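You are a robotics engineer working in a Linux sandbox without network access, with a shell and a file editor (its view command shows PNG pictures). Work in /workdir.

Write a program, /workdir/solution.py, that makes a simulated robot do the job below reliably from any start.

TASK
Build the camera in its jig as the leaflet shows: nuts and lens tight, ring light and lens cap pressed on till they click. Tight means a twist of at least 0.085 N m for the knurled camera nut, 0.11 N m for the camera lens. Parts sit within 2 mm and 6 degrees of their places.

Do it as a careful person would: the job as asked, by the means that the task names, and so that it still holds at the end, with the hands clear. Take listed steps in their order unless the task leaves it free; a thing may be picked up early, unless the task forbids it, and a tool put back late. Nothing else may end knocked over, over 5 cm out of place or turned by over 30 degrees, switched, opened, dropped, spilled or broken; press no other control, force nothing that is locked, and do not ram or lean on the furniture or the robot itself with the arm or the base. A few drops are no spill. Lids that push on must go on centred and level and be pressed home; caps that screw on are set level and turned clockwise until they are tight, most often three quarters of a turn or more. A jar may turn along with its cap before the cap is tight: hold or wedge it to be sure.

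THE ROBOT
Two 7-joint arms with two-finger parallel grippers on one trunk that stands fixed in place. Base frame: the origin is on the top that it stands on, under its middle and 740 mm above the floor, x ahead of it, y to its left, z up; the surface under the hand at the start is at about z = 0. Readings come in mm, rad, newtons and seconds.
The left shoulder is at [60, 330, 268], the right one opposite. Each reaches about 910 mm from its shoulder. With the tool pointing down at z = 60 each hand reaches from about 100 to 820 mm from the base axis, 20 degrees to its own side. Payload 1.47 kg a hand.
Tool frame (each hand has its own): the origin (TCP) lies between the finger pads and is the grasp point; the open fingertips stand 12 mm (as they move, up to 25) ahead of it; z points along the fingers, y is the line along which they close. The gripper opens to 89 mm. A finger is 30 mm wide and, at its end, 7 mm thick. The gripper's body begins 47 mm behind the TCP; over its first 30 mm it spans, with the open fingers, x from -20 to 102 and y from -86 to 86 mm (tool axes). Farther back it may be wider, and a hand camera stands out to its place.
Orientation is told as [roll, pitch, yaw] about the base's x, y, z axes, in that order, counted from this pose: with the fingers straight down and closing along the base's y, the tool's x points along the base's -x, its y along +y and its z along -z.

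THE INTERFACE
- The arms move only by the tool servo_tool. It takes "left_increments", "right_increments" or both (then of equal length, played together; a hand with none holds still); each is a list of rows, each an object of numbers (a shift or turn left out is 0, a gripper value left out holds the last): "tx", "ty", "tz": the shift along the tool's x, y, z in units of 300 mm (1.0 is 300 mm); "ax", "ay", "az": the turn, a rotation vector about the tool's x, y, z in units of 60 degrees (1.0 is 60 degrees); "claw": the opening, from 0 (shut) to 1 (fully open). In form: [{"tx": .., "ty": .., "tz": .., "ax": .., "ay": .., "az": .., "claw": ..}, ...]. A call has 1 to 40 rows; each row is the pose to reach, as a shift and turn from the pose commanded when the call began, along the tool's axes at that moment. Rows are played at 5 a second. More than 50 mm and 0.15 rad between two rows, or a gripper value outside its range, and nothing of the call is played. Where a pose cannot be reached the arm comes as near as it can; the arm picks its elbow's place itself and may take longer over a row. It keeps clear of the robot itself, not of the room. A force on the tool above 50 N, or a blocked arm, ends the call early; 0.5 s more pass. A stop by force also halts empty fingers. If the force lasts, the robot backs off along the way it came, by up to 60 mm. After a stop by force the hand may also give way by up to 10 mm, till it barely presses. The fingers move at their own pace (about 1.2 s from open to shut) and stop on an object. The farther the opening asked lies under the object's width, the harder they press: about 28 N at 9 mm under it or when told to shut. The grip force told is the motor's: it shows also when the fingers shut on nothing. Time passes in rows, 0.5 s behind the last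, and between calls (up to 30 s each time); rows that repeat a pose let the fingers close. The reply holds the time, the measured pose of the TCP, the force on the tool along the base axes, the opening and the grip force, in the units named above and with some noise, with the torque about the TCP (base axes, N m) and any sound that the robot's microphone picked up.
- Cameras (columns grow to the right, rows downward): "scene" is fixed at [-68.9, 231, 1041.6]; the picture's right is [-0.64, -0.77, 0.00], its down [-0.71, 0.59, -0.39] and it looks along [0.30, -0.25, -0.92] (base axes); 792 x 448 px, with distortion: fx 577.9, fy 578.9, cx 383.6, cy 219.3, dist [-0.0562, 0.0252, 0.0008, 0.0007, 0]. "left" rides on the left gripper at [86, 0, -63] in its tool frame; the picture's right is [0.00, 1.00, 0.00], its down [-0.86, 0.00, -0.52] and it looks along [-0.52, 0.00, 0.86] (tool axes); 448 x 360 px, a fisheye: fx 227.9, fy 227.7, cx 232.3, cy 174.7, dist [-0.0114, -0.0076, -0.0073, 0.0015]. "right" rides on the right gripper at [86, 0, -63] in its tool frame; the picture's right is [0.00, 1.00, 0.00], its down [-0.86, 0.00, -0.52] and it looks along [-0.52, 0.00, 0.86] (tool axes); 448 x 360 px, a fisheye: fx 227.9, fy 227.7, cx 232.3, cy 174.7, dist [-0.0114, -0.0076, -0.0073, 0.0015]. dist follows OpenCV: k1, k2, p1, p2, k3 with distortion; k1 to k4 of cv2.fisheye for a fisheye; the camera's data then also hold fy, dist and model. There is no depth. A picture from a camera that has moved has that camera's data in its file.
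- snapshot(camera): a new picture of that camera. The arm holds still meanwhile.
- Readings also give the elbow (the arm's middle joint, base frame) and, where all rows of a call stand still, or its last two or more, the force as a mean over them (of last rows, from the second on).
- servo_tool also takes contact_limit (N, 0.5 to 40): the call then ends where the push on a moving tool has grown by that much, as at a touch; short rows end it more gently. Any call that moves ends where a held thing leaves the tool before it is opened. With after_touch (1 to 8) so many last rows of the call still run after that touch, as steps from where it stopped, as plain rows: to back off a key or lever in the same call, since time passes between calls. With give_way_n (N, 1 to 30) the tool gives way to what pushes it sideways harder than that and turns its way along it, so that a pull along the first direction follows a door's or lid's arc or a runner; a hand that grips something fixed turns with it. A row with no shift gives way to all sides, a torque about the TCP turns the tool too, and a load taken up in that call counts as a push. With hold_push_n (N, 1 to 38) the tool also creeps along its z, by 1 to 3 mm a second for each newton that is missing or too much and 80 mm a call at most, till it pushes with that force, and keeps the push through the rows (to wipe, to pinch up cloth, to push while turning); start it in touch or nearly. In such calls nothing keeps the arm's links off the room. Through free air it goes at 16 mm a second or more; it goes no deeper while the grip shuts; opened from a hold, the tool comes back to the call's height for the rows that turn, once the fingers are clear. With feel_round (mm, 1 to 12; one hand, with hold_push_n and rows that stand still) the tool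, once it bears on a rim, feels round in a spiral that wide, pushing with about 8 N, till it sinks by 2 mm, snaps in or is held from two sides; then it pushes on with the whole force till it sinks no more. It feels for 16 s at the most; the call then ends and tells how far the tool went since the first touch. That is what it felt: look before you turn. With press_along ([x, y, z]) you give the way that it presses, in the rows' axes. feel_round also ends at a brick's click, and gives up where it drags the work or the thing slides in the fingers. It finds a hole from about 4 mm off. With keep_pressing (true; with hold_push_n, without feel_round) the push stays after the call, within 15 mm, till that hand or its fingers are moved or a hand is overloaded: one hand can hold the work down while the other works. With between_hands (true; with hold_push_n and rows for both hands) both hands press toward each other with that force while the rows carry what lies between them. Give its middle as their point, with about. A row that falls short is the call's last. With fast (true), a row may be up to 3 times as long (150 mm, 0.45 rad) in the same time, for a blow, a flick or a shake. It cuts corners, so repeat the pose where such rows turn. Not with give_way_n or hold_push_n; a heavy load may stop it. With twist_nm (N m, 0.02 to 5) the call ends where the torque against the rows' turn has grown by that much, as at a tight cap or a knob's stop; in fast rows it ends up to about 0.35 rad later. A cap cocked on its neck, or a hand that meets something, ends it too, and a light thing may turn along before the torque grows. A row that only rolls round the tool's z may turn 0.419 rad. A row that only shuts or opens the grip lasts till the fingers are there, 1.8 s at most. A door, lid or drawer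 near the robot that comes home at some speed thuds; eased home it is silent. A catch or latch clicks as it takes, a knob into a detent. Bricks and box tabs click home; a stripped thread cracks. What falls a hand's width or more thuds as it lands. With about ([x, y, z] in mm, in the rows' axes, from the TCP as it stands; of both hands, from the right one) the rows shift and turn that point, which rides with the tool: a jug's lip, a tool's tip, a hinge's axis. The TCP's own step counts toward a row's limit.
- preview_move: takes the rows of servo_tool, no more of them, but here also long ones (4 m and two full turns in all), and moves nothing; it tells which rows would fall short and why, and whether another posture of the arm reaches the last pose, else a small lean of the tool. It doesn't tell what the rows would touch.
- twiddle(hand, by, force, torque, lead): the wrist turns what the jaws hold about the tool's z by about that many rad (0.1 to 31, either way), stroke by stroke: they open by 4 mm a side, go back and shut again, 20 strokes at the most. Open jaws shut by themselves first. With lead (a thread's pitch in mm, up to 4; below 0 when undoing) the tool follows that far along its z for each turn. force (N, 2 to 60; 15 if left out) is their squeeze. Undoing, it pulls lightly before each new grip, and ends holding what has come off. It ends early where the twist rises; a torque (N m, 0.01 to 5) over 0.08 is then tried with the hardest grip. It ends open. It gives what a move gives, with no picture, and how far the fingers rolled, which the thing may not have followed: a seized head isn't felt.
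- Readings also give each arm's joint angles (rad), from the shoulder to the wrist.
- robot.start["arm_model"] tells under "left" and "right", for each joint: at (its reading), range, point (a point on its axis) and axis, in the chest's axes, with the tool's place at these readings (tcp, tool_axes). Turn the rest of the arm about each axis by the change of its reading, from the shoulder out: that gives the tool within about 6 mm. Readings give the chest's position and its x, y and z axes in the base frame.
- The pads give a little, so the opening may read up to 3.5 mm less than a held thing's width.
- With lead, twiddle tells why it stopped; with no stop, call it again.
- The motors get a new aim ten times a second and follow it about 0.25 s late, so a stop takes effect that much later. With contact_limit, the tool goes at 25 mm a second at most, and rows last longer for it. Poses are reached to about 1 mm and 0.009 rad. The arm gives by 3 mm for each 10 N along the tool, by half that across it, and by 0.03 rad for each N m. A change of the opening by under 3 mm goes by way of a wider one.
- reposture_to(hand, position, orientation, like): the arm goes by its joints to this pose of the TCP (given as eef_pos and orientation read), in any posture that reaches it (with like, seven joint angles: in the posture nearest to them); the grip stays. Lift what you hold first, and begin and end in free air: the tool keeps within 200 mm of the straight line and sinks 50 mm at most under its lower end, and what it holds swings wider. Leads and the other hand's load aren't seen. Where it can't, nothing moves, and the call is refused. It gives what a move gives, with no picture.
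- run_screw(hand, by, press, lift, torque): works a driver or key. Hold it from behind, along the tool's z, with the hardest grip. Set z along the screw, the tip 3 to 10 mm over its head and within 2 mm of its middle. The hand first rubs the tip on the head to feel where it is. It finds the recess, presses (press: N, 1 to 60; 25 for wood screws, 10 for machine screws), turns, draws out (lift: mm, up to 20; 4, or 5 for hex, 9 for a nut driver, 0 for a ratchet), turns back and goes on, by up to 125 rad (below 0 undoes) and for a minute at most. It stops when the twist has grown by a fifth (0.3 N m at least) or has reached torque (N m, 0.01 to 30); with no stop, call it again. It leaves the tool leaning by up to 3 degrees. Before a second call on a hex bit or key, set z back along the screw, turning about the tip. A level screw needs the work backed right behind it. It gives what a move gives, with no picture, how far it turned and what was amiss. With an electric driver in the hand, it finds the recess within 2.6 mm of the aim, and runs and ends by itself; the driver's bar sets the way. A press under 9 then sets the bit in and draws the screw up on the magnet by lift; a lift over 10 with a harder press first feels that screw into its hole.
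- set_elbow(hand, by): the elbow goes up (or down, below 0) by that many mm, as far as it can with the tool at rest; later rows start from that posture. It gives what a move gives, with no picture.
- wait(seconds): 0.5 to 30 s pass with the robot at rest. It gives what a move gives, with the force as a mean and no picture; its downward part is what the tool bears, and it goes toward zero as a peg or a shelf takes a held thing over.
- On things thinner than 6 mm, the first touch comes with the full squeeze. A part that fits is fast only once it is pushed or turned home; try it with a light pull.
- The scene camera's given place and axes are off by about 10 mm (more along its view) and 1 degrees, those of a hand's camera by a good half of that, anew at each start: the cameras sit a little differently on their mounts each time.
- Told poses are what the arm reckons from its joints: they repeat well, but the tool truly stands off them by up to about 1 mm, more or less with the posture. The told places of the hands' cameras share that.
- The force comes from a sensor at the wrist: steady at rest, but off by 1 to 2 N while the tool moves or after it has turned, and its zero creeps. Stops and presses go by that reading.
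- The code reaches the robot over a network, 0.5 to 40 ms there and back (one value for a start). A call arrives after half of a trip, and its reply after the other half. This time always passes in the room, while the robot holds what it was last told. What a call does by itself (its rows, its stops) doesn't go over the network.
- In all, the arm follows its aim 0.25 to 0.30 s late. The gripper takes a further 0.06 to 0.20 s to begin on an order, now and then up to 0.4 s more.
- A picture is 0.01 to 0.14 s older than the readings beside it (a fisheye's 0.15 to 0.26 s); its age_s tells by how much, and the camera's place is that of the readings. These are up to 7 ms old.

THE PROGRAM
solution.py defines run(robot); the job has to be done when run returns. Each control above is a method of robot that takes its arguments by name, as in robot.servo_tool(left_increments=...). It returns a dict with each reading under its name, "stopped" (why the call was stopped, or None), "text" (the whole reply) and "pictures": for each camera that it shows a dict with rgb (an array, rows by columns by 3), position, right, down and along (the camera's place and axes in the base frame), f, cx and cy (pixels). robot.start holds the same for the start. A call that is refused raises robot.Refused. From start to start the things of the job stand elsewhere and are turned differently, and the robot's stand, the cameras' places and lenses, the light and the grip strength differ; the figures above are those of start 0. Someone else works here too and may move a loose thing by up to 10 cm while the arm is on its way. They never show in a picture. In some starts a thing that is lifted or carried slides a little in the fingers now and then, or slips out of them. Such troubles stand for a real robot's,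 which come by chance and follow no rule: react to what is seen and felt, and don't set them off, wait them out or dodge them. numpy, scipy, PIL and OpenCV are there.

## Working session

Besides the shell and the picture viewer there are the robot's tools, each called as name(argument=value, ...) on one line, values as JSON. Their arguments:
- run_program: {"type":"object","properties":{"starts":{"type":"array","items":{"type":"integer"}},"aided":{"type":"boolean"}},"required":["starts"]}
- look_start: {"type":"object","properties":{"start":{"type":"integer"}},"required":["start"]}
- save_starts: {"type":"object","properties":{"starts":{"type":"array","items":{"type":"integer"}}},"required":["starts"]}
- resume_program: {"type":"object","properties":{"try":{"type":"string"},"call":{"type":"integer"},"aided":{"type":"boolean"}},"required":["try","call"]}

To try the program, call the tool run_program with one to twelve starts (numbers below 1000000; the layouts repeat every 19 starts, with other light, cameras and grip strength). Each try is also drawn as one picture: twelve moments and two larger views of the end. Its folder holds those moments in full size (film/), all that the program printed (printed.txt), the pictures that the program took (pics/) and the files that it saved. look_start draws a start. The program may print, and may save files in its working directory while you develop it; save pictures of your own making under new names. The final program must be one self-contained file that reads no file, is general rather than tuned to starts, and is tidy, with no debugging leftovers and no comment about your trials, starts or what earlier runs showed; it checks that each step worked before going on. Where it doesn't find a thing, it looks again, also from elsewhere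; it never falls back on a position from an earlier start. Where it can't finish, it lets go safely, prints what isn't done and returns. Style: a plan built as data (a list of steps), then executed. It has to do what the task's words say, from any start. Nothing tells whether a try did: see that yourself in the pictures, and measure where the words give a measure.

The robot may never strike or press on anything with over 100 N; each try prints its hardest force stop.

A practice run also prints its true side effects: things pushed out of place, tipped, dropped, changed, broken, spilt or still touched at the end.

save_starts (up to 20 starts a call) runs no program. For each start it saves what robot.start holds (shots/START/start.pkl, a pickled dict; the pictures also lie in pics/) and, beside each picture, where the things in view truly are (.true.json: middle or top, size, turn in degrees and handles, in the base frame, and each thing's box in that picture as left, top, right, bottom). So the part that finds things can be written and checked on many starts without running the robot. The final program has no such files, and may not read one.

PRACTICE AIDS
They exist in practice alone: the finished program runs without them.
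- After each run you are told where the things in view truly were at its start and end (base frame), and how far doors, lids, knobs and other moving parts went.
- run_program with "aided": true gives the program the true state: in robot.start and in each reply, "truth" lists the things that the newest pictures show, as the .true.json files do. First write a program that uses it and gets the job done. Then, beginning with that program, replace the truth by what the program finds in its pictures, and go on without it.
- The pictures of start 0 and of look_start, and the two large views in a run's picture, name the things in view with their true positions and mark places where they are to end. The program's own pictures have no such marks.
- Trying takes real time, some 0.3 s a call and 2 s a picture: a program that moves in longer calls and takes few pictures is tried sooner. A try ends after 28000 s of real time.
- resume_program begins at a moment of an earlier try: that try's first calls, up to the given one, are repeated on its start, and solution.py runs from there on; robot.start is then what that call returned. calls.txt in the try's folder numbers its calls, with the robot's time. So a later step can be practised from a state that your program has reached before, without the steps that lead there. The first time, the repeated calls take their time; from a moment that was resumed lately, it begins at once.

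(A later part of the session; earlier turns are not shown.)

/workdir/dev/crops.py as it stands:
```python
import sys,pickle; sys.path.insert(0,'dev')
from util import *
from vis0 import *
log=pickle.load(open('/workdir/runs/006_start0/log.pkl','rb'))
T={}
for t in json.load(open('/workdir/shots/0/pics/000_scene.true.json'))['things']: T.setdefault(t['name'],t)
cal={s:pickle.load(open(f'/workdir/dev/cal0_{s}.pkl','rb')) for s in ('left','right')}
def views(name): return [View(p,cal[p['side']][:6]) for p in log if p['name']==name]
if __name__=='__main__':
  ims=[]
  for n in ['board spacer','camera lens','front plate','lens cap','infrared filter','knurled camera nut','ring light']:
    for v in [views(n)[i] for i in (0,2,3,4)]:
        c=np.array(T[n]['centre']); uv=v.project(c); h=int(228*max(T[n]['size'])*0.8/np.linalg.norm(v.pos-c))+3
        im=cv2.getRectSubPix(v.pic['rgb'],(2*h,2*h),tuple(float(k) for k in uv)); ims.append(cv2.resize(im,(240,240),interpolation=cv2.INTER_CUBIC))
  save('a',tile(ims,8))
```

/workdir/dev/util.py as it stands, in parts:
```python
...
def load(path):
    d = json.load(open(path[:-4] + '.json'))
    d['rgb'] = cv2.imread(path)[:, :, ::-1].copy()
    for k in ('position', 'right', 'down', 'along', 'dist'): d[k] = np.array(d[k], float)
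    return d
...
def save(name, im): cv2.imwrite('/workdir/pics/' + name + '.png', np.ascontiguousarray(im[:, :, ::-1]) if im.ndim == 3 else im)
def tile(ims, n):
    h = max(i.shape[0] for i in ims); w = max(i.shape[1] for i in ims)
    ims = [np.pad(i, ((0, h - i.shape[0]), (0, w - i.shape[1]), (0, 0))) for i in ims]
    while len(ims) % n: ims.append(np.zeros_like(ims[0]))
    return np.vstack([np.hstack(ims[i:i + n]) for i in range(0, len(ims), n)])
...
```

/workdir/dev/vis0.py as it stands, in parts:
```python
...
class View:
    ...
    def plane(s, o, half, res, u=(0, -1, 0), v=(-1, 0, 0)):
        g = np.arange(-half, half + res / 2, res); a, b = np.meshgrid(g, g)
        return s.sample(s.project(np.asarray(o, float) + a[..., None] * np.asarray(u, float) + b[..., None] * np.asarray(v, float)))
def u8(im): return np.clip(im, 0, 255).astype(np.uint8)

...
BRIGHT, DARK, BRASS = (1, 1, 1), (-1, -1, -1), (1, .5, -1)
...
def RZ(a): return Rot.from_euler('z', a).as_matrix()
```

View /workdir/pics/a.png

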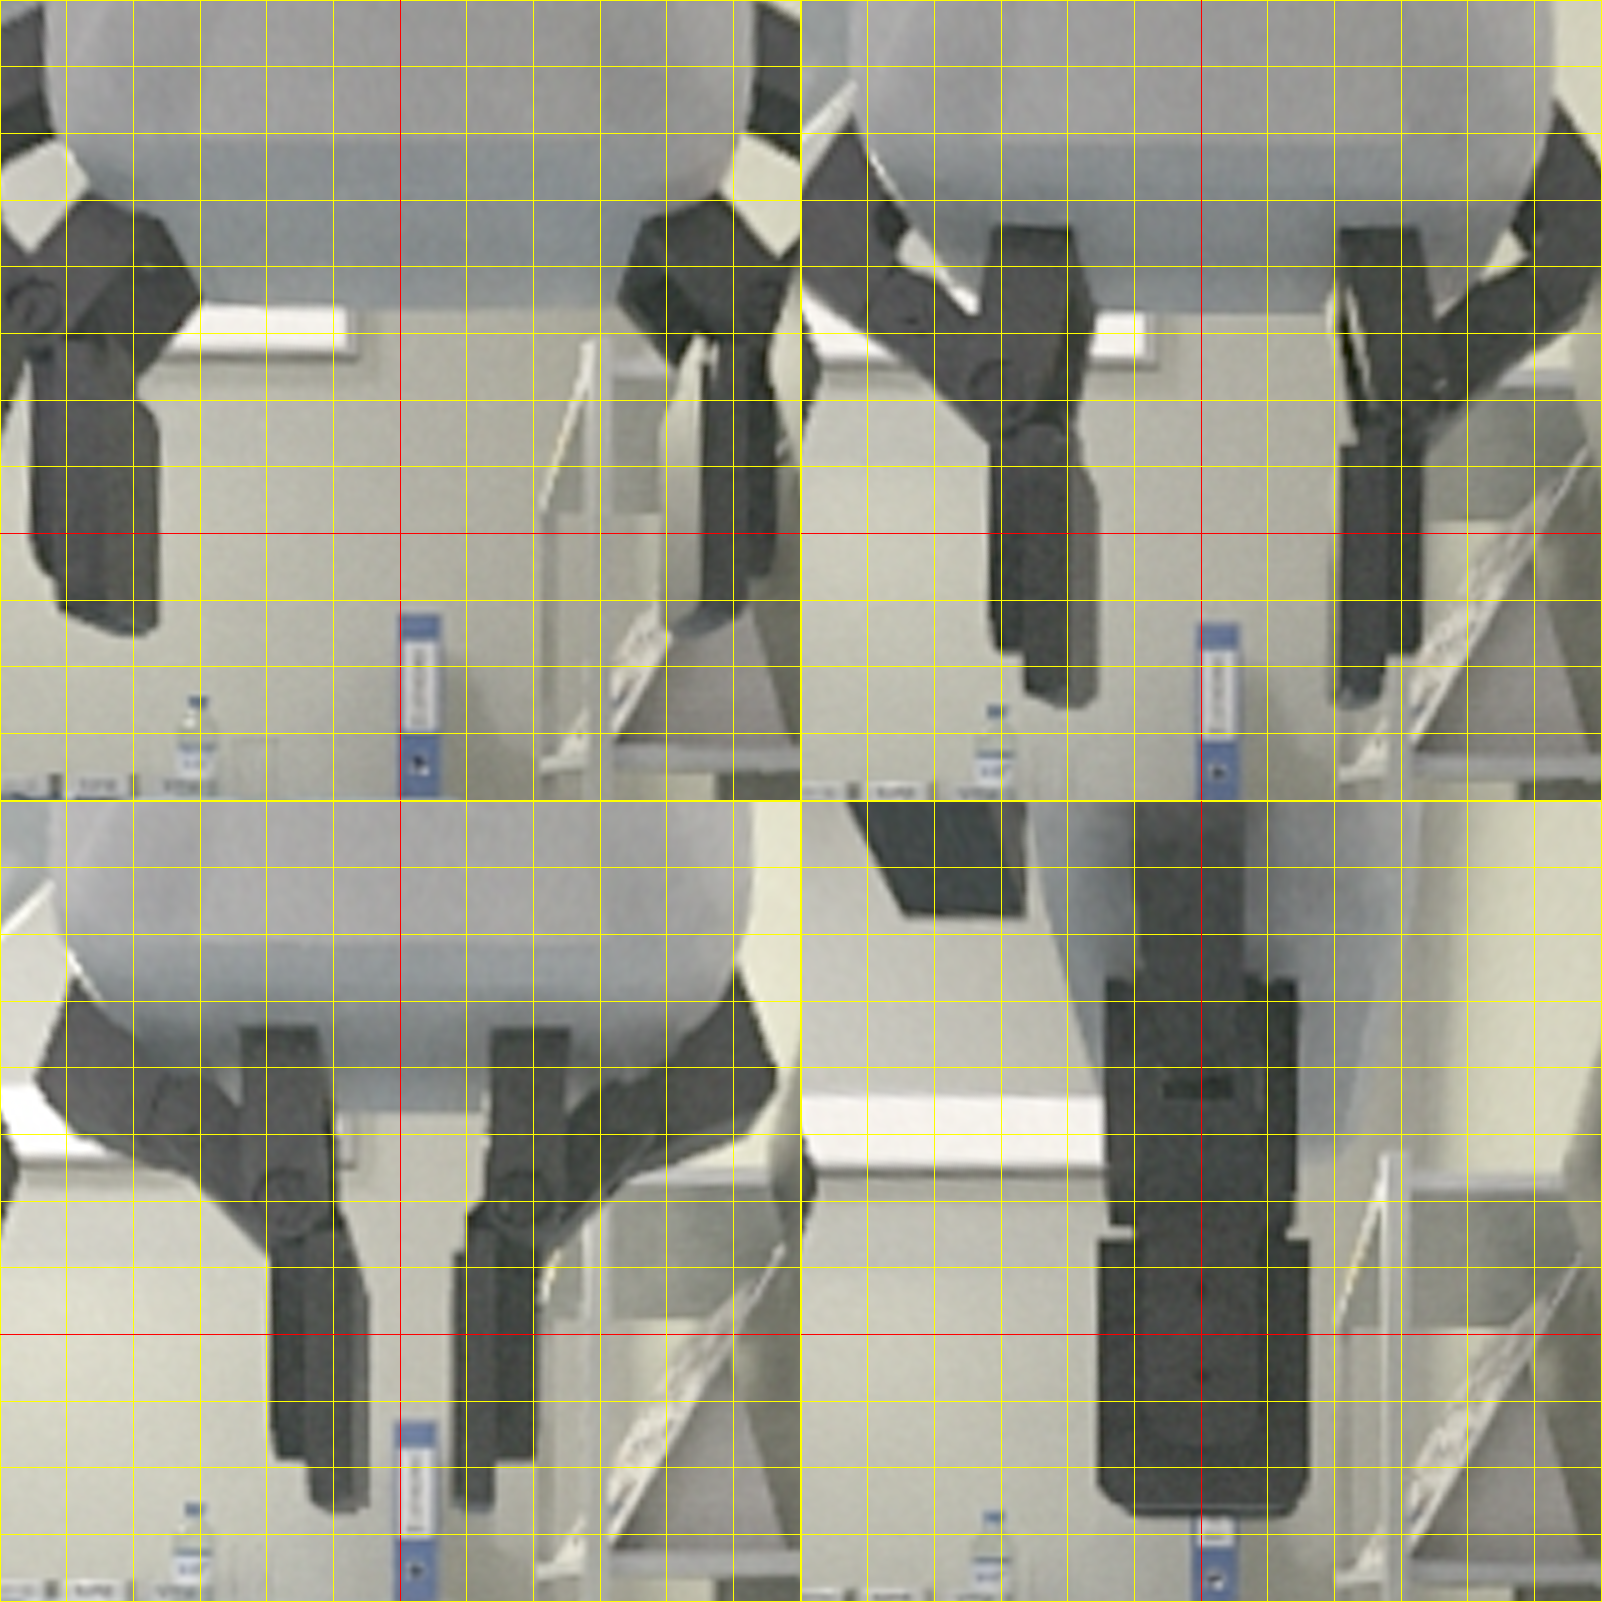

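View /workdir/pics/b.png

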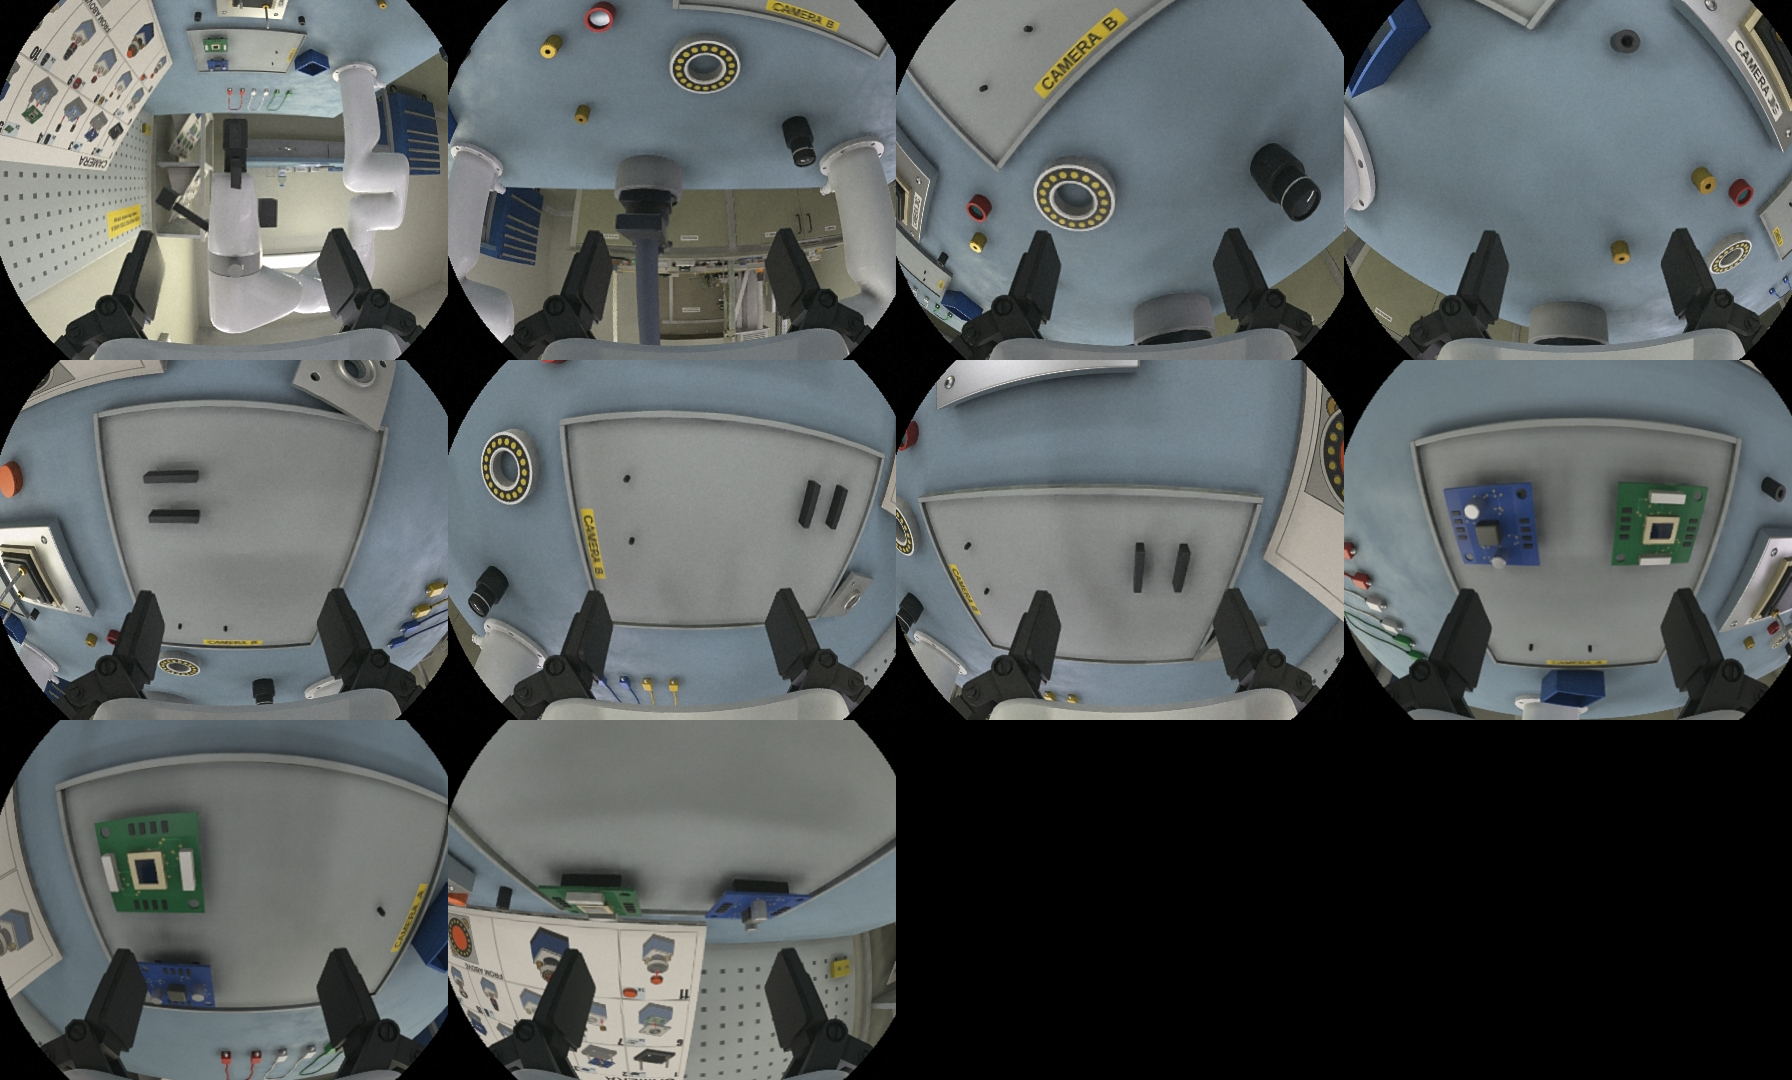

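```bash
cd /workdir/dev; cat > t1.py <<'EOF'
from crops import *
np.set_printoptions(precision=2,suppress=True,linewidth=200)
lg=pickle.load(open('/workdir/runs/007_start0/log.pkl','rb'))
V=[View(p,cal[p['side']][:6]) for p in lg]
S=Solid
mk=lambda hx,hy,h,ix,iy,x1,y1,y2,hp,xa,xb,yr,lr,hr:[S('box',0,0,(hx,hy),h-.1,h,None,'far crease'),S('box',0,0,(ix,iy),h-.1,h,None,'far crease'),S('cyl',x1,y1,1.7,5,hp,DARK),S('cyl',x1,y2,1.7,5,hp,DARK),S('box',xa,yr,(2.5,lr),5,hr,DARK),S('box',xb,yr,(2.5,lr),5,hr,DARK)]
def grid(im,half,res,step=20):
    n=im.shape[0]
    for k in range(-half//step*step,half+1,step):
        q=int(n/2+k/res); cv2.line(im,(q,0),(q,n),(255,0,0) if k==0 else (255,255,0),1); cv2.line(im,(0,q),(n,q),(255,0,0) if k==0 else (255,255,0),1)
    return im
a=np.radians(-2); u=RZ(a)@[0,-1,0]; v=RZ(a)@[-1,0,0]
ims=[grid(u8(V[9].plane([364.6,-134.8,5.5],130,0.4,u,v)),130,.4),grid(u8(V[11].plane([355.4,285.1,5],130,0.4)),130,.4),grid(u8(V[5].plane([0,0,100],130,0.4,(0,1,0),(0,0,-1))),130,.4)]
ims+=[grid(u8(V[8].plane([364.6,-134.8,15.5],130,0.4,u,v)),130,.4),grid(u8(V[4].plane([60,330,200],260,0.8,(1,0,0),(0,0,-1))),260,.8,40),grid(u8(V[4].plane([380,150,400],260,0.8,(1,0,0),(0,0,-1))),260,.8,40)]
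print(lg[4]['other'][0])
save('a',tile(ims,3))
EOF
python3 t1.py
```

```text
[380.1 150.  229.9]
```

View /workdir/pics/a.png

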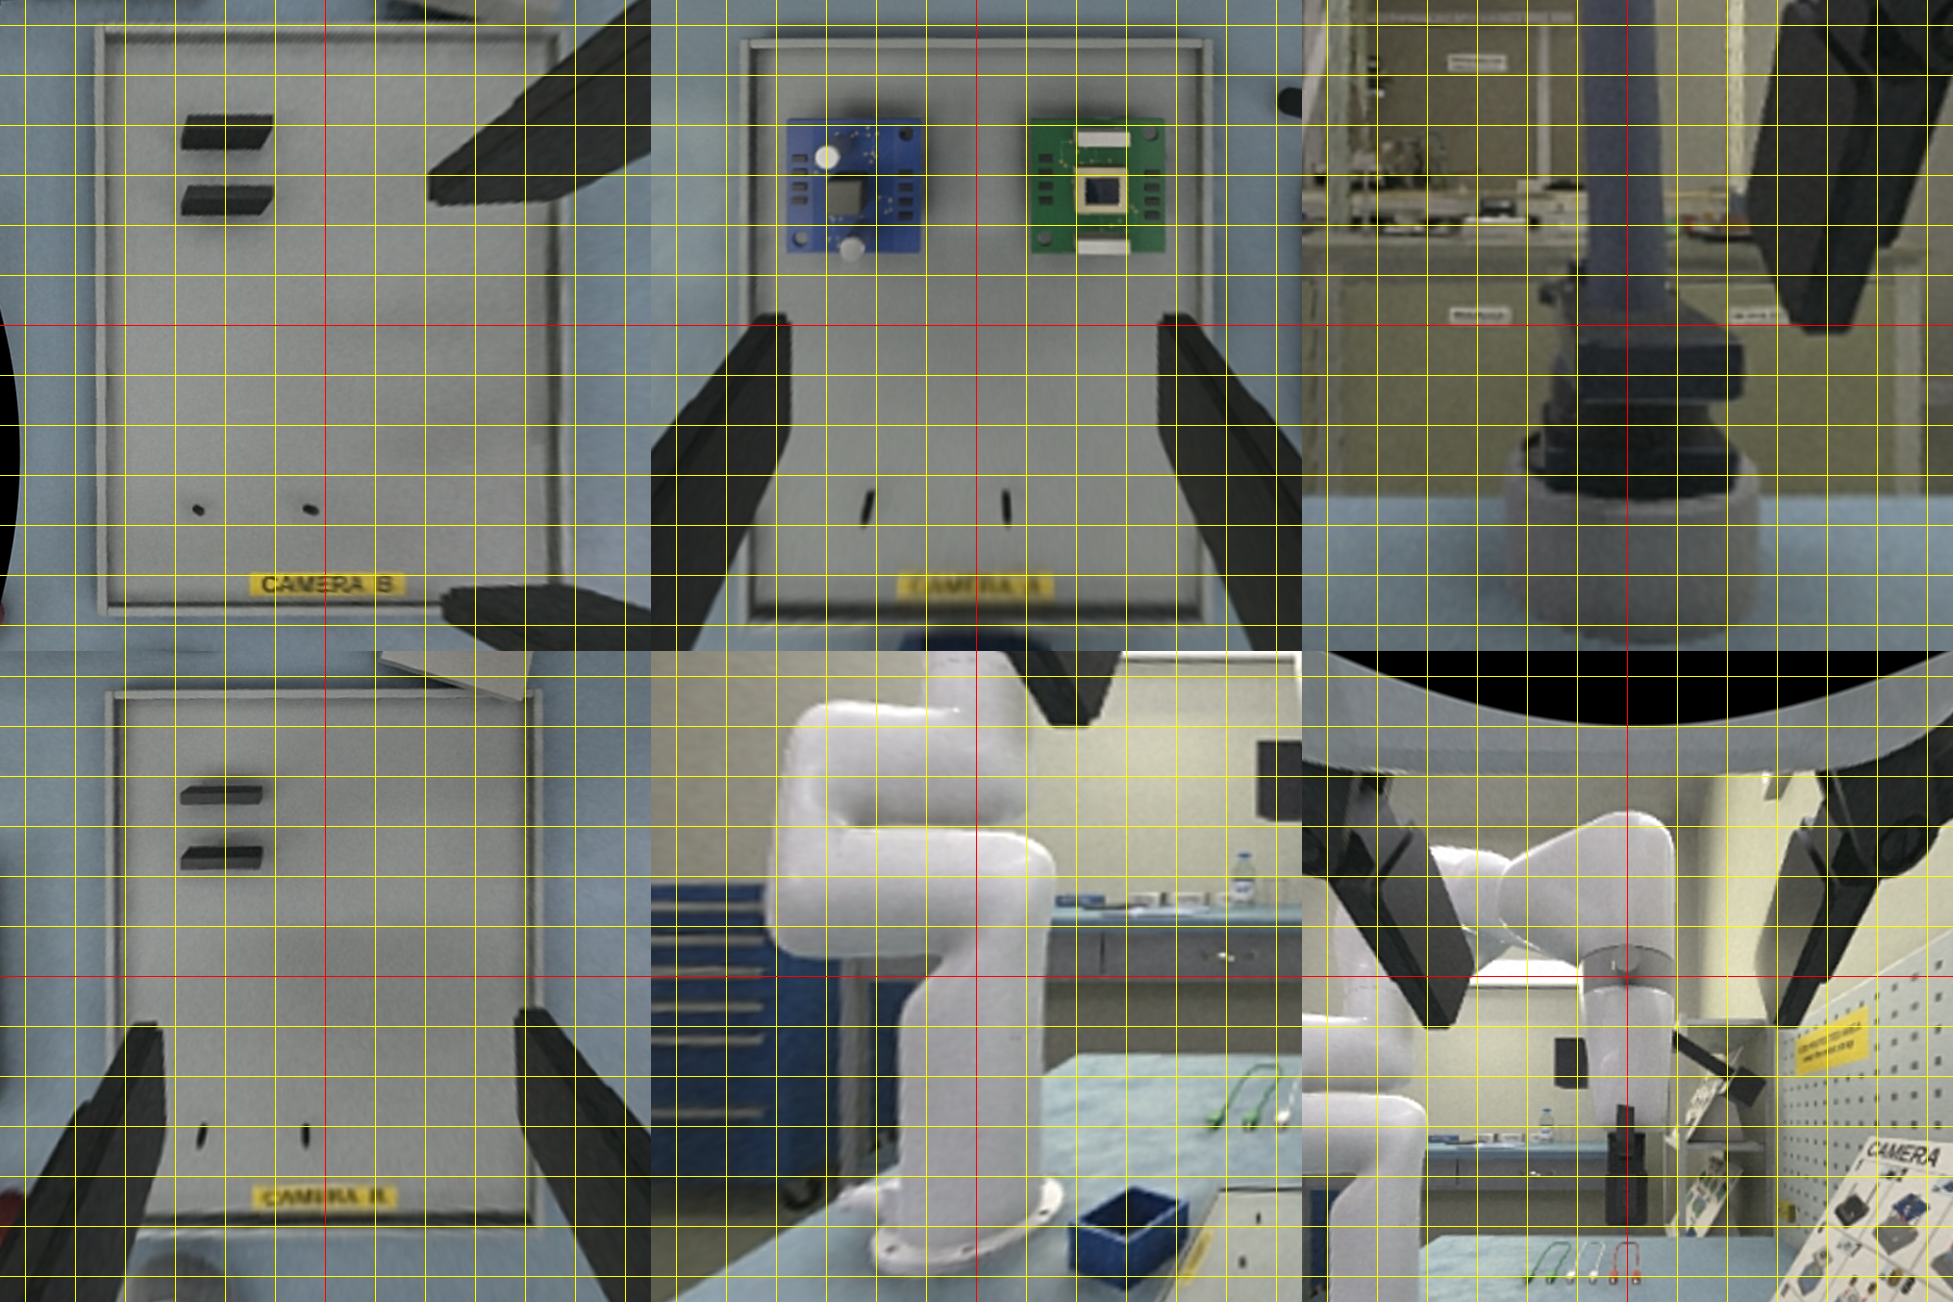

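```bash
cd /workdir
mkdir -p dev/src; cd dev/src; cat > 10_head.py <<'EOF'
"""Builds the camera in its jig, part by part, in the order of the leaflet (see PLAN).

Lengths are in mm, angles in rad; a pose is a 4 x 4 matrix in the base frame.
"""
import itertools
import math
from collections import namedtuple
from dataclasses import dataclass

import cv2
import numpy as np
from numpy.linalg import inv, norm
from scipy.spatial.transform import Rotation


class Setback(Exception):
    """A try did not work out; the step may be tried again."""


# ---------------------------------------------------------------- geometry

X, Y, Z = np.eye(3)
DOWN = np.diag([-1.0, 1.0, -1.0, 1.0])


def frame(position=(0, 0, 0), turn=(0, 0, 0)):
    pose = np.eye(4)
    pose[:3, :3] = Rotation.from_rotvec(turn).as_matrix()
    pose[:3, 3] = position
    return pose


def shift(x=0.0, y=0.0, z=0.0):
    return frame((x, y, z))


def spin(angle, axis=Z):
    return frame(turn=angle * axis)


def apply(pose, points):
    return np.asarray(points, float) @ pose[:3, :3].T + pose[:3, 3]


def turn_of(pose):
    return Rotation.from_matrix(pose[:3, :3]).as_rotvec()


def heading(pose):
    """The turn of a pose about the vertical, its lean left aside."""
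    return math.atan2(pose[1, 0] - pose[0, 1], pose[0, 0] + pose[1, 1])


def lean(pose):
    return math.acos(np.clip(pose[2, 2], -1, 1))


def wrap(angle, period=2 * math.pi):
    return (angle + period / 2) % period - period / 2


def between(start, end, step, turn_step):
    """Evenly spaced poses on the straight way from start to end."""
    move, turn = end[:3, 3] - start[:3, 3], turn_of(end @ inv(start))
    count = max(1, math.ceil(max(norm(move) / step, norm(turn) / turn_step)))
    poses = []
    for share in np.arange(1, count + 1) / count:
        pose = frame(turn=share * turn) @ start
        pose[:3, 3] = start[:3, 3] + share * move
        poses.append(pose)
    return poses


EOF
cat > 20_shapes.py <<'EOF'
# ---------------------------------------------------------------- shapes

# An upright box, rod or hole. 'tone' is the way its colour differs from what lies round it (None:
# any way); 'edges' names those that pictures show well: the 'far' and 'near' half of the top rim,
# the 'foot' and the 'sides'.
Solid = namedtuple('Solid', 'shape x y half bottom top tone edges', defaults=(None, ''))

OUTLINE, RIM = 'far foot sides', 'far near'
BRIGHT, DARK = (1, 1, 1), (-1, -1, -1)
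BRASS, RED, GREEN, BLUE = (0.7, 0.2, -1), (0.6, -1, -1), (-1, 0.2, -0.6), (-1, -0.6, 0.8)
STUDS, POSTS = ((19, -19), (-19, 19)), ((19, 19), (-19, -19))
STUD_TOP = 78.0


def box(half_x, half_y, bottom, top, tone=None, edges='', at=(0, 0)):
    return Solid('box', *at, (half_x, half_y), bottom, top, tone, edges)


def rod(radius, bottom, top, tone=None, edges='', at=(0, 0)):
    return Solid('rod', *at, (radius, radius), bottom, top, tone, edges)


def hole(radius, top, tone=DARK, at=(0, 0)):
    return Solid('hole', *at, (radius, radius), top, top, tone, 'far')


def walls(half_x, half_y, thickness, top):
    half = thickness / 2
    return ([box(half, half_y, 0, top, at=(side * (half_x - half), 0)) for side in (1, -1)]
            + [box(half_x, half, 0, top, at=(0, side * (half_y - half))) for side in (1, -1)])


def opening(half_x, half_y, top, tone=None):
    return Solid('slot', 0, 0, (half_x, half_y), top, top, tone, 'far')


def fingertip(gap):
    """How far the fingertips stand ahead of the TCP: they swing on links 55 mm long."""
    return math.sqrt(55 ** 2 - (gap / 2 - 9) ** 2) - 30


def gripper(gap):
    """The hand in its tool frame."""
    tip, inner = fingertip(gap), gap / 2
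    solids = [box(21, 50, -62, -47), box(38, 52, -150, -62), rod(43, -290, -150),
              box(17, 16, -88, -47, at=(86, 0)), box(22, 8, -120, -75, at=(58, 0))]
    for side in (1, -1):
        solids += [box(16, 3.5, tip - 40, tip, at=(0, side * (inner + 3.5))),
                   box(11, 3, tip - 40, tip - 6, at=(0, side * (inner + 9.5))),
                   box(15, 13, tip - 75, tip - 38, at=(0, side * (inner + 14))),
                   box(8, 12, tip - 85, tip - 50, at=(0, side * min(inner + 38, 74)))]
    return solids


JIG = ([box(54.2, 67.3, 0, 15.5, None, RIM), box(35.2, 35.2, 16, 22.5, BRASS, 'far'),
        box(29.2, 29.2, 16, 26.8, DARK, 'far'), box(25.7, 25.7, 26, 31)]
       + [rod(3, 31, 35, BRIGHT, RIM, at) for at in POSTS]
       + [rod(4.5, 31, 35, BRASS, RIM, at) for at in STUDS]
       + [rod(1.9, 35, STUD_TOP, None, 'sides', at) for at in STUDS])


@dataclass(eq=False)
class Part:
    """A kind of part; its frame lies in the middle of its underside."""
    name: str
    solids: list
    sides: int      # how many times a turn it looks the same; 0 if it is round
    width: float    # between the faces that are gripped
    bite: tuple     # heights on the part that the fingertips may reach down to, the best first

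    @property
    def height(self):
        return max(solid.top for solid in self.solids)


def board(tone):
    return [box(24, 24, 0, 1.6, tone, OUTLINE)] + [hole(2.5, 1.6, None, at) for at in STUDS]


POWER_BOARD = Part('power board', board(BLUE) + [
    box(6, 6, 1.6, 8), rod(4, 1.6, 12, at=(14, 4)), rod(4, 1.6, 12, at=(-14, -4))], 2, 48, (-2.5,))
SENSOR_BOARD = Part('sensor board', board(GREEN) + [
    box(8, 9, 1.6, 4), box(2.5, 9, 1.6, 6, at=(18, 0)), box(2.5, 9, 1.6, 6, at=(-18, 0))], 2, 48, (-3.5,))
SPACER = Part('board spacer', [rod(5.9, 0, 16, DARK, OUTLINE), hole(3, 16)], 0, 11.8, (9, 10.5))
SHELL = Part('camera shell', [box(29, 29, 0, 34, BLUE, OUTLINE), opening(26, 26, 34, DARK)], 4, 58, (18, 24))
PLATE = Part('front plate', [box(29, 29, 0, 5.6, None, RIM), rod(12.7, 5.6, 12.8), hole(10.9, 12.8, None)]
             + [hole(2.5, 5.6, DARK, at) for at in STUDS], 2, 58, (1.2,))
NUT = Part('knurled camera nut', [rod(7, 0, 14.6, BRASS, OUTLINE), hole(2.2, 14.6)], 0, 14, (8.5, 10))
FILTER = Part('infrared filter', [rod(9.9, 0, 12, RED, OUTLINE + ' near'), hole(7.4, 12, (-1, 0, 0))], 0, 20, (7.8,))
LENS = Part('camera lens', [rod(16.5, 0, 25, DARK, OUTLINE), rod(12.6, 25, 49, DARK, 'far sides')], 0, 33, (12,))
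RING = Part('ring light', [rod(27, 0, 12.3, BRIGHT, RIM), hole(24.8, 12.3), hole(16, 12.3, BRIGHT),
                           hole(13.1, 12.3)], 0, 54, (2, 5))
CAP = Part('lens cap', [rod(15.8, 0, 11.8, (1, -0.4, -1), OUTLINE + ' near')], 0, 32, (3, 6))


EOF
cat > 30_vision.py <<'EOF'
# ---------------------------------------------------------------- measuring in pictures

CAMERA_PLACE = np.array([86.0, 0.0, -63.0])
CAMERA_AXES = np.array([[0.0, 1.0, 0.0], [-0.8557, 0.0, -0.5174], [-0.5174, 0.0, 0.8557]])


class View:
    """A picture from a hand's camera, with the tool's pose and the finger gap at that moment."""

    def __init__(self, picture, tool, gap, mount):
        self.image = picture['rgb'].astype(np.float32)
        self.centre = np.array([picture['cx'], picture['cy']])
        self.focal = np.array([picture['f'], picture['fy']])
        self.warp = np.r_[np.asarray(picture['dist'])[3::-1], 1.0]
        self.tool, self.gap = tool, gap
        self.remount(mount)

    def remount(self, mount):
        """Corrects the camera's seat on the hand by a shift and a turn."""
        self.mount = mount
        self.eye = apply(self.tool, CAMERA_PLACE + mount[:3])
        self.axes = frame(turn=mount[3:])[:3, :3] @ CAMERA_AXES @ self.tool[:3, :3].T

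    def project(self, points):
        local = (points - self.eye) @ self.axes.T
        off = norm(local[..., :2], axis=-1) + 1e-9
        angle = np.arctan2(off, local[..., 2])
        scale = angle * np.polyval(self.warp, np.minimum(angle, 1.3) ** 2) / off
        return self.centre + self.focal * local[..., :2] * scale[..., None]

    def sample(self, pixels):
        pixels = pixels.astype(np.float32)
        return cv2.remap(self.image, pixels[..., 0], pixels[..., 1], cv2.INTER_CUBIC)

    def sees(self, points, others=()):
        """Which points lie in the picture, hidden neither by the hand nor by (solids, pose) of others."""
        pixels = self.project(points)
        size = np.array(self.image.shape[1::-1])
        seen = ((pixels > 3) & (pixels < size - 4)).all(-1) & (norm(pixels - size / 2, axis=-1) < 0.49 * size[0])
        for solids, pose in [(gripper(self.gap), self.tool), *others]:
            back = inv(pose)
            seen[seen] = ~hidden(apply(back, points[seen]), apply(back, self.eye), solids)
        return seen


def hidden(points, eye, solids, slack=0.25):
    """Which points have one of the solids between them and the eye."""
    blocked = np.zeros(len(points), bool)
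    ray = eye - points
    ray = np.where(np.abs(ray) < 1e-9, 1e-9, ray)
    for solid in solids:
        if solid.top == solid.bottom:
            continue
        origin = points - [solid.x, solid.y, (solid.bottom + solid.top) / 2]
        half = np.array([*solid.half, (solid.top - solid.bottom) / 2]) - slack
        first, second = (-half - origin) / ray, (half - origin) / ray
        enter = np.maximum(np.minimum(first, second).max(1), 0)
        leave = np.minimum(np.maximum(first, second).min(1), 1)
        if solid.shape == 'rod':
            flat = (ray[:, :2] ** 2).sum(1)
            middle = -(origin[:, :2] * ray[:, :2]).sum(1) / flat
            chord = np.sqrt(np.maximum(middle ** 2 - ((origin[:, :2] ** 2).sum(1) - half[0] ** 2) / flat, 0))
            enter, leave = np.maximum(enter, middle - chord), np.minimum(leave, middle + chord)
        blocked |= leave > enter
    return blocked


def perimeter(solid, pitch):
    """Points round a solid at height 0, with their outward normals."""
    if solid.shape in ('rod', 'hole'):
        count = int(np.clip(2 * math.pi * solid.half[0] / pitch, 20, 72))
        angle = np.arange(count) * 2 * math.pi / count
        normals = np.c_[np.cos(angle), np.sin(angle), 0 * angle]
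        return normals * solid.half[0] + [solid.x, solid.y, 0], normals
    points, normals = [], []
    half = np.array([*solid.half, 0])
    for normal in (X, Y, -X, -Y):
        along = np.cross(Z, normal)
        length = np.abs(along) @ half
        steps = np.linspace(0.8 - length, length - 0.8, max(2, int(length / pitch)))
        points.append(normal * half + steps[:, None] * along)
        normals.append(np.tile(normal, (len(steps), 1)))
    return np.vstack(points) + [solid.x, solid.y, 0], np.vstack(normals)


def edge_points(solids, eye):
    """The edges that show from the eye, as rows of: point, direction, way inward, tone."""
    rows = []

    def add(points, *columns, where=slice(None)):
        rows.append(np.hstack([np.broadcast_to(c, points.shape) for c in (points, *columns)])[where])

    for solid in solids:
        points, normals = perimeter(solid, 1.2)
        along = np.cross(Z, normals)
        facing = (((eye - points) * normals).sum(1) > 0) & (solid.top > solid.bottom)
        tone = np.zeros(3) if solid.tone is None else np.array(solid.tone) / norm(solid.tone)
        if 'far' in solid.edges:
            add(points + solid.top * Z, along, -normals, tone, where=~facing)
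        if 'near' in solid.edges:
            add(points + solid.top * Z, along, -normals, 0 * tone, where=facing)
        if 'foot' in solid.edges:
            add(points + solid.bottom * Z, along, Z - 0.3 * normals, tone, where=facing)
        axis, radius = np.array([solid.x, solid.y, 0]), solid.half[0]
        away = (eye - axis)[:2]
        if 'sides' in solid.edges and solid.shape == 'rod' and norm(away) > 1.3 * radius + 0.1 * abs(eye[2]):
            heights = np.arange(solid.bottom + 0.7, solid.top - 0.5, 1.4)
            for side in (1, -1):
                angle = math.atan2(away[1], away[0]) + side * math.acos(radius / norm(away))
                normal = np.array([math.cos(angle), math.sin(angle), 0])
                add(axis + radius * normal + heights[:, None] * Z, Z, -normal, tone)
    rows = np.vstack(rows)
    return rows[~hidden(rows[:, :3], eye, solids)]


Marks = namedtuple('Marks', 'points normals pixels weights')


def find_edges(view, solids, pose, span, others):
    """For each edge point of the model, the best edge in the picture within span pixels across it."""
    rows = edge_points(solids, apply(inv(pose), view.eye))
    rows = rows[view.sees(apply(pose, rows[:, :3]), others)]
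    points, directions, inward, tones = np.hsplit(rows, 4)
    if not len(points):
        return Marks(points, np.zeros((0, 2)), np.zeros((0, 2)), np.zeros(0))
    pixels = view.project(apply(pose, points))
    along = view.project(apply(pose, points + 0.1 * directions)) - pixels
    along /= norm(along, axis=1)[:, None] + 1e-12
    normals = np.c_[along[:, 1], -along[:, 0]]
    normals[((view.project(apply(pose, points + 0.1 * inward)) - pixels) * normals).sum(1) > 0] *= -1
    offsets = np.arange(-span - 1, span + 1.01, 0.25)
    line = pixels[:, None] + offsets[:, None] * normals[:, None]
    profile = sum(view.sample(line + aside * along[:, None]) for aside in (-0.8, 0, 0.8)) / 3
    slope, offsets = profile[:, :-6] - profile[:, 6:], offsets[4:-4]
    signal = np.where(tones.any(1)[:, None], (slope * tones[:, None]).sum(2), norm(slope, axis=2))
    before, here, after = signal[:, :-2], signal[:, 1:-1], signal[:, 2:]
    peaks = np.maximum(here, 0) * (here >= before) * (here > after)
    best = np.arange(len(points)), (np.sqrt(peaks) * np.exp(-(offsets / span) ** 2)).argmax(1)
    bend = np.minimum(before[best] - 2 * here[best] + after[best], -1e-6)
    found = offsets[best[1]] + 0.125 * np.clip((before[best] - after[best]) / bend, -1, 1)
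    return Marks(points, normals, pixels + found[:, None] * normals, np.clip((peaks[best] - 4) / 16, 0, 1))


def align(views, solids, pose, doubt, spans=(5, 3, 2, 2), others=()):
    """Fits a model's edges to the views; gives its pose and the share of its edges that match.

    doubt: how far the pose may be off, as shifts along and turns about its own axes; six more
    numbers let the camera's mount, which the views share, be fitted as well.
    """
    doubt = np.array(doubt, float)
    mount, state = views[0].mount, np.zeros(len(doubt))

    def pose_at(state):
        change = state * doubt
        if len(change) > 6:
            for view in views:
                view.remount(mount + change[6:])
        return pose @ frame(change[:3], change[3:6])

    def misses(state):
        trial = pose_at(state)
        return np.concatenate([((view.project(apply(trial, m.points)) - m.pixels) * m.normals).sum(1)
                               for view, m in zip(views, marks)])

    for span in spans:
        trial = pose_at(state)
        marks = [find_edges(view, solids, trial, span, others) for view in views]
        weights = np.concatenate([m.weights for m in marks])
        if len(weights) < 8:
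            return trial, 0.0
        miss = misses(state)
        slopes = np.array([(misses(state + 1e-3 * unit) - miss) / 1e-3 for unit in np.eye(len(state))]).T
        step = 0 * state
        for scale in np.maximum(span * 0.6 ** np.arange(8), 0.4):
            trust = 2 * weights / (1 + ((miss + slopes @ step) / scale) ** 2) ** 2
            step = -np.linalg.solve(slopes.T @ (slopes * trust[:, None]) + np.eye(len(state)),
                                    slopes.T @ (trust * miss) + state)
        state = state + step
    return pose_at(state), float(np.mean(weights * (np.abs(misses(state)) < 0.7)))


EOF
cat > 40_hand.py <<'EOF'
# ---------------------------------------------------------------- the arms

OPEN = 88.9


class Link:
    """The robot, with the newest readings that it gave."""

    def __init__(self, robot):
        self.robot, self.readings = robot, robot.start

    def call(self, control, **arguments):
        try:
            reply = getattr(self.robot, control)(**arguments)
        except self.robot.Refused as refusal:
            raise Setback(f'{control} was refused: {refusal}') from refusal
        if 'left_eef_pos' in reply:
            self.readings = reply
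        return reply


class Hand:
    def __init__(self, link, side):
        self.link, self.side = link, side
        self.sign = 1 if side == 'left' else -1
        self.arm = link.robot.start['arm_model'][side]
        self.shoulder = np.array(link.readings['chest position']) + self.arm['point'][0]
        self.aim = self.pose     # the pose last commanded, which rows count from
        self.mount = np.zeros(6)
        self.jig = None          # the jig's pose as this arm measures it

    def reading(self, name):
        return np.array(self.link.readings[f'{self.side}_{name}'], float)

    @property
    def pose(self):
        pose = frame(self.reading('eef_pos'))
        pose[:3, :3] = Rotation.from_euler('xyz', self.reading('orientation')).as_matrix()
        return pose @ DOWN

    @property
    def gap(self):
        return float(self.reading('finger_gap'))

    def rows(self, poses, gap=None):
        rows = []
        for pose in poses:
            step = inv(self.aim) @ pose
            values = [*(step[:3, 3] / 300), *(turn_of(step) / math.radians(60))]
            row = dict(zip(('tx', 'ty', 'tz', 'ax', 'ay', 'az'), map(float, values)))
            if gap is not None:
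                row['claw'] = float(np.clip(gap / OPEN, 0, 1))
            rows.append(row)
        return {f'{self.side}_increments': rows}

    def play(self, poses, gap=None, **options):
        """Goes through the poses; gives the reply of the last call, which tells if it was stopped."""
        for first in range(0, len(poses), 40):
            batch = poses[first:first + 40]
            reply = self.link.call('servo_tool', **self.rows(batch, gap), **options)
            if 'out of reach' in reply['text']:
                self.aim = self.pose
                raise Setback(f'the {self.side} arm fell short')
            if reply['stopped']:
                self.aim = self.pose
                break
            self.aim = self.pose if 'hold_push_n' in options else batch[-1]
        return reply

    def follow(self, poses, gap=None):
        """Goes through the poses in free air."""
        reply = self.play([*poses, poses[-1]], gap)
        error = inv(self.aim) @ self.pose
        if norm(error[:3, 3]) > 2.5 or norm(turn_of(error)) > 0.02:
            self.aim = self.pose
        if reply['stopped']:
            raise Setback(f'the {self.side} arm was stopped: {reply["stopped"]}')

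    def move(self, pose, step=30.0, gap=None):
        self.follow(between(self.aim, pose, step, 0.13), gap)

    def settle(self, pose, within=0.25):
        """Nudges the tool till it reads the pose, the joints' play notwithstanding."""
        for _ in range(8):
            now = self.pose
            move, turn = pose[:3, 3] - now[:3, 3], turn_of(pose @ inv(now))
            if norm(move * [1, 1, 0.4]) < within and norm(turn) < 0.006:
                break
            aim = frame(turn=0.6 * turn) @ self.aim
            aim[:3, 3] = self.aim[:3, 3] + 0.7 * move
            self.move(aim)

    def set_gap(self, gap):
        self.play([self.aim] * 3, gap)

    def look(self):
        picture = self.link.call('snapshot', camera=self.side)['pictures'][self.side]
        return View(picture, self.pose, self.gap, self.mount)

    def polar(self, pose):
        """A pose as the arm's joints see it: bearing and distance from the shoulder, height, wrist winding, lean."""
        upright = pose @ DOWN
        yaw = heading(upright)
        x, y, _ = pose[:3, 3] - self.shoulder
        bearing = math.atan2(y, x)
        return np.array([bearing, math.hypot(x, y), pose[2, 3], (yaw - bearing) % (2 * math.pi),
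                         *turn_of(upright @ spin(-yaw))[:2]])

    def from_polar(self, values):
        bearing, distance, height, winding, *tilt = values
        place = self.shoulder[:2] + distance * np.array([math.cos(bearing), math.sin(bearing)])
        return frame((*place, height), (*tilt, 0)) @ spin(bearing + winding) @ DOWN

    def arc(self, start, end, step=35.0):
        """Poses on a sweep round the shoulder that keeps the wrist within its range."""
        first, last = self.polar(start), self.polar(end)
        change = last - first
        length = norm(change[:3] * [max(first[1], last[1]), 1, 1])
        turn = abs(change[0] + change[3]) + norm(change[4:])
        count = max(1, math.ceil(max(length / step, turn / 0.135)))
        return [self.from_polar(first + change * k / count) for k in range(1, count + 1)]


EOF
cat > ../build.sh <<'EOF'
#!/bin/bash
# usage: build.sh [extra files...]  -> /workdir/solution.py
cd /workdir/dev; cat src/*.py "$@" > /workdir/solution.py
EOF
chmod +x ../build.sh; cd ..; cat > t2.py <<'EOF'
import pickle, numpy as np, glob, time
exec(''.join(open(f).read() for f in sorted(glob.glob('/workdir/dev/src/*.py'))))
np.set_printoptions(precision=2,suppress=True,linewidth=200)
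log=pickle.load(open('/workdir/runs/005_start0/log.pkl','rb'))
def tool(p,mode):
    T=np.eye(4); T[:3,3],T[:3,:3]=p['tool']
    A=np.array([p['right'],p['down'],p['along']]); u,_,vt=np.linalg.svd(A.T@CAMERA_AXES); R=u@vt
    if mode>=1: T[:3,:3]=R
    if mode==2: T[:3,3]=p['position']-R@CAMERA_PLACE
    return T
for side in ('left','right'):
  x=pickle.load(open(f'cal0_{side}.pkl','rb'))
  for mode in (0,1,2):
    V=[View(p,tool(p,mode),88.9,x[:6]) for p in log if p['side']==side]
    t=time.time()
    T,s=align(V,JIG,shift(x[6],x[7],0),[2,2,2,.001,.001,.02,3,3,3,.02,.02,.02])
    D=np.array([align([v],JIG,T,[1,1,1,1e-4,1e-4,1e-4],(2,2))[0][:3,3]-T[:3,3] for v in V])
    print(side,mode,T[:3,3],V[0].mount[:3],np.degrees(V[0].mount[3:]),round(s,3),D.std(0),round(time.time()-t,1))
    if mode!=1: print(D.T)
EOF
python3 t2.py
```

```text
left 0 [355.57  80.15   0.  ] [-2.39  1.06  8.1 ] [ 0.45  0.2  -0.27] 0.0 [0. 0. 0.] 0.3
[[0. 0. 0. 0. 0. 0. 0. 0. 0. 0. 0. 0. 0. 0.]
 [0. 0. 0. 0. 0. 0. 0. 0. 0. 0. 0. 0. 0. 0.]
 [0. 0. 0. 0. 0. 0. 0. 0. 0. 0. 0. 0. 0. 0.]]
left 1 [355.57  80.15   0.  ] [-2.39  1.06  8.1 ] [ 0.45  0.2  -0.27] 0.0 [0. 0. 0.] 0.5
left 2 [355.57  80.15   0.  ] [-2.39  1.06  8.1 ] [ 0.45  0.2  -0.27] 0.0 [0. 0. 0.] 0.5
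[[0. 0. 0. 0. 0. 0. 0. 0. 0. 0. 0. 0. 0. 0.]
 [0. 0. 0. 0. 0. 0. 0. 0. 0. 0. 0. 0. 0. 0.]
 [0. 0. 0. 0. 0. 0. 0. 0. 0. 0. 0. 0. 0. 0.]]
right 0 [354.59  81.32   0.  ] [ 7.75 -5.87 -3.45] [ 0.13 -0.38 -0.29] 0.0 [0. 0. 0.] 0.3
[[0. 0. 0. 0. 0. 0. 0. 0. 0. 0. 0. 0. 0. 0.]
 [0. 0. 0. 0. 0. 0. 0. 0. 0. 0. 0. 0. 0. 0.]
 [0. 0. 0. 0. 0. 0. 0. 0. 0. 0. 0. 0. 0. 0.]]
right 1 [354.59  81.32   0.  ] [ 7.75 -5.87 -3.45] [ 0.13 -0.38 -0.29] 0.0 [0. 0. 0.] 0.3
right 2 [354.59  81.32   0.  ] [ 7.75 -5.87 -3.45] [ 0.13 -0.38 -0.29] 0.0 [0. 0. 0.] 0.3
[[0. 0. 0. 0. 0. 0. 0. 0. 0. 0. 0. 0. 0. 0.]
 [0. 0. 0. 0. 0. 0. 0. 0. 0. 0. 0. 0. 0. 0.]
 [0. 0. 0. 0. 0. 0. 0. 0. 0. 0. 0. 0. 0. 0.]]
```

```bash
cd /workdir/dev; python3 - <<'EOF'
s=open('src/20_shapes.py').read()
s=s.replace('''    solids = [box(21, 50, -62, -47), box(38, 52, -150, -62), rod(43, -290, -150),
              box(17, 16, -88, -47, at=(86, 0)), box(22, 8, -120, -75, at=(58, 0))]
''','''    solids = [box(21, 50, -62, -47), box(38, 52, -150, -62), rod(43, -290, -150)]
''').replace('''"""The hand in its tool frame."""''','''"""The hand in its tool frame, without its camera."""''').replace('''JIG = (''','''HAND_CAMERA = [box(17, 16, -88, -47, at=(86, 0)), box(22, 8, -120, -75, at=(58, 0))]
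JIG = (''')
open('src/20_shapes.py','w').write(s)
EOF
python3 t2.py
```

```text
left 0 [355.13  79.95  -0.21] [-2.1   1.01  7.71] [ 0.43  0.18 -0.34] 0.768 [0.13 0.12 0.27] 2.2
[[ 0.17 -0.05  0.2  -0.03  0.02 -0.21  0.18  0.29  0.17 -0.06  0.16  0.05  0.13 -0.02]
 [ 0.16  0.06 -0.01  0.03  0.1  -0.01 -0.1   0.   -0.31 -0.05 -0.14  0.09  0.1  -0.08]
 [-0.02 -0.2  -0.18 -0.09 -0.09  0.06  0.57  0.05 -0.63 -0.06 -0.1  -0.48 -0.08  0.2 ]]
left 1 [355.14  80.05  -0.25] [-2.11  1.06  7.74] [ 0.44  0.19 -0.36] 0.768 [0.13 0.09 0.29] 1.6
left 2 [355.55  80.18  -0.33] [-2.36  1.07  7.91] [ 0.44  0.2  -0.28] 0.766 [0.1  0.16 0.27] 1.5
[[ 0.1  -0.09  0.06 -0.03  0.15 -0.04  0.23  0.13  0.09  0.15  0.19 -0.06  0.12 -0.09]
 [-0.05  0.2   0.12  0.26  0.32  0.04 -0.22 -0.06 -0.13 -0.18 -0.1   0.02  0.09 -0.08]
 [-0.1  -0.08 -0.07 -0.14 -0.15  0.16  0.48 -0.16 -0.75 -0.22 -0.31 -0.23  0.12  0.13]]
right 0 [354.79  80.84  -0.18] [ 7.84 -5.77 -3.06] [ 0.1  -0.38 -0.26] 0.757 [0.2  0.17 0.42] 1.9
[[-0.09  0.39  0.13  0.13 -0.09  0.23  0.59 -0.01  0.1  -0.07  0.35  0.11 -0.08 -0.02]
 [-0.12 -0.14 -0.16  0.24 -0.21  0.36  0.08 -0.06  0.    0.28 -0.09  0.19  0.05  0.04]
 [ 0.15 -0.33 -0.22  0.15 -0.12  0.64  0.67  0.18 -1.03 -0.13 -0.28 -0.32 -0.41  0.15]]
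right 1 [354.79  80.88  -0.2 ] [ 7.82 -5.75 -3.02] [ 0.1  -0.37 -0.24] 0.758 [0.21 0.17 0.42] 2.1
right 2 [354.6   81.35   0.31] [ 7.7  -5.95 -3.29] [ 0.14 -0.41 -0.29] 0.756 [0.23 0.13 0.37] 2.1
[[-0.31  0.35 -0.04 -0.09 -0.13  0.26  0.3   0.08  0.15 -0.25  0.57  0.06  0.05 -0.04]
 [-0.08  0.08 -0.17  0.03 -0.1   0.21 -0.15  0.   -0.15  0.17 -0.04  0.26 -0.   -0.02]
 [ 0.02 -0.28 -0.09  0.12 -0.01  0.44  0.74  0.01 -0.81  0.19 -0.2  -0.51 -0.25  0.2 ]]
```

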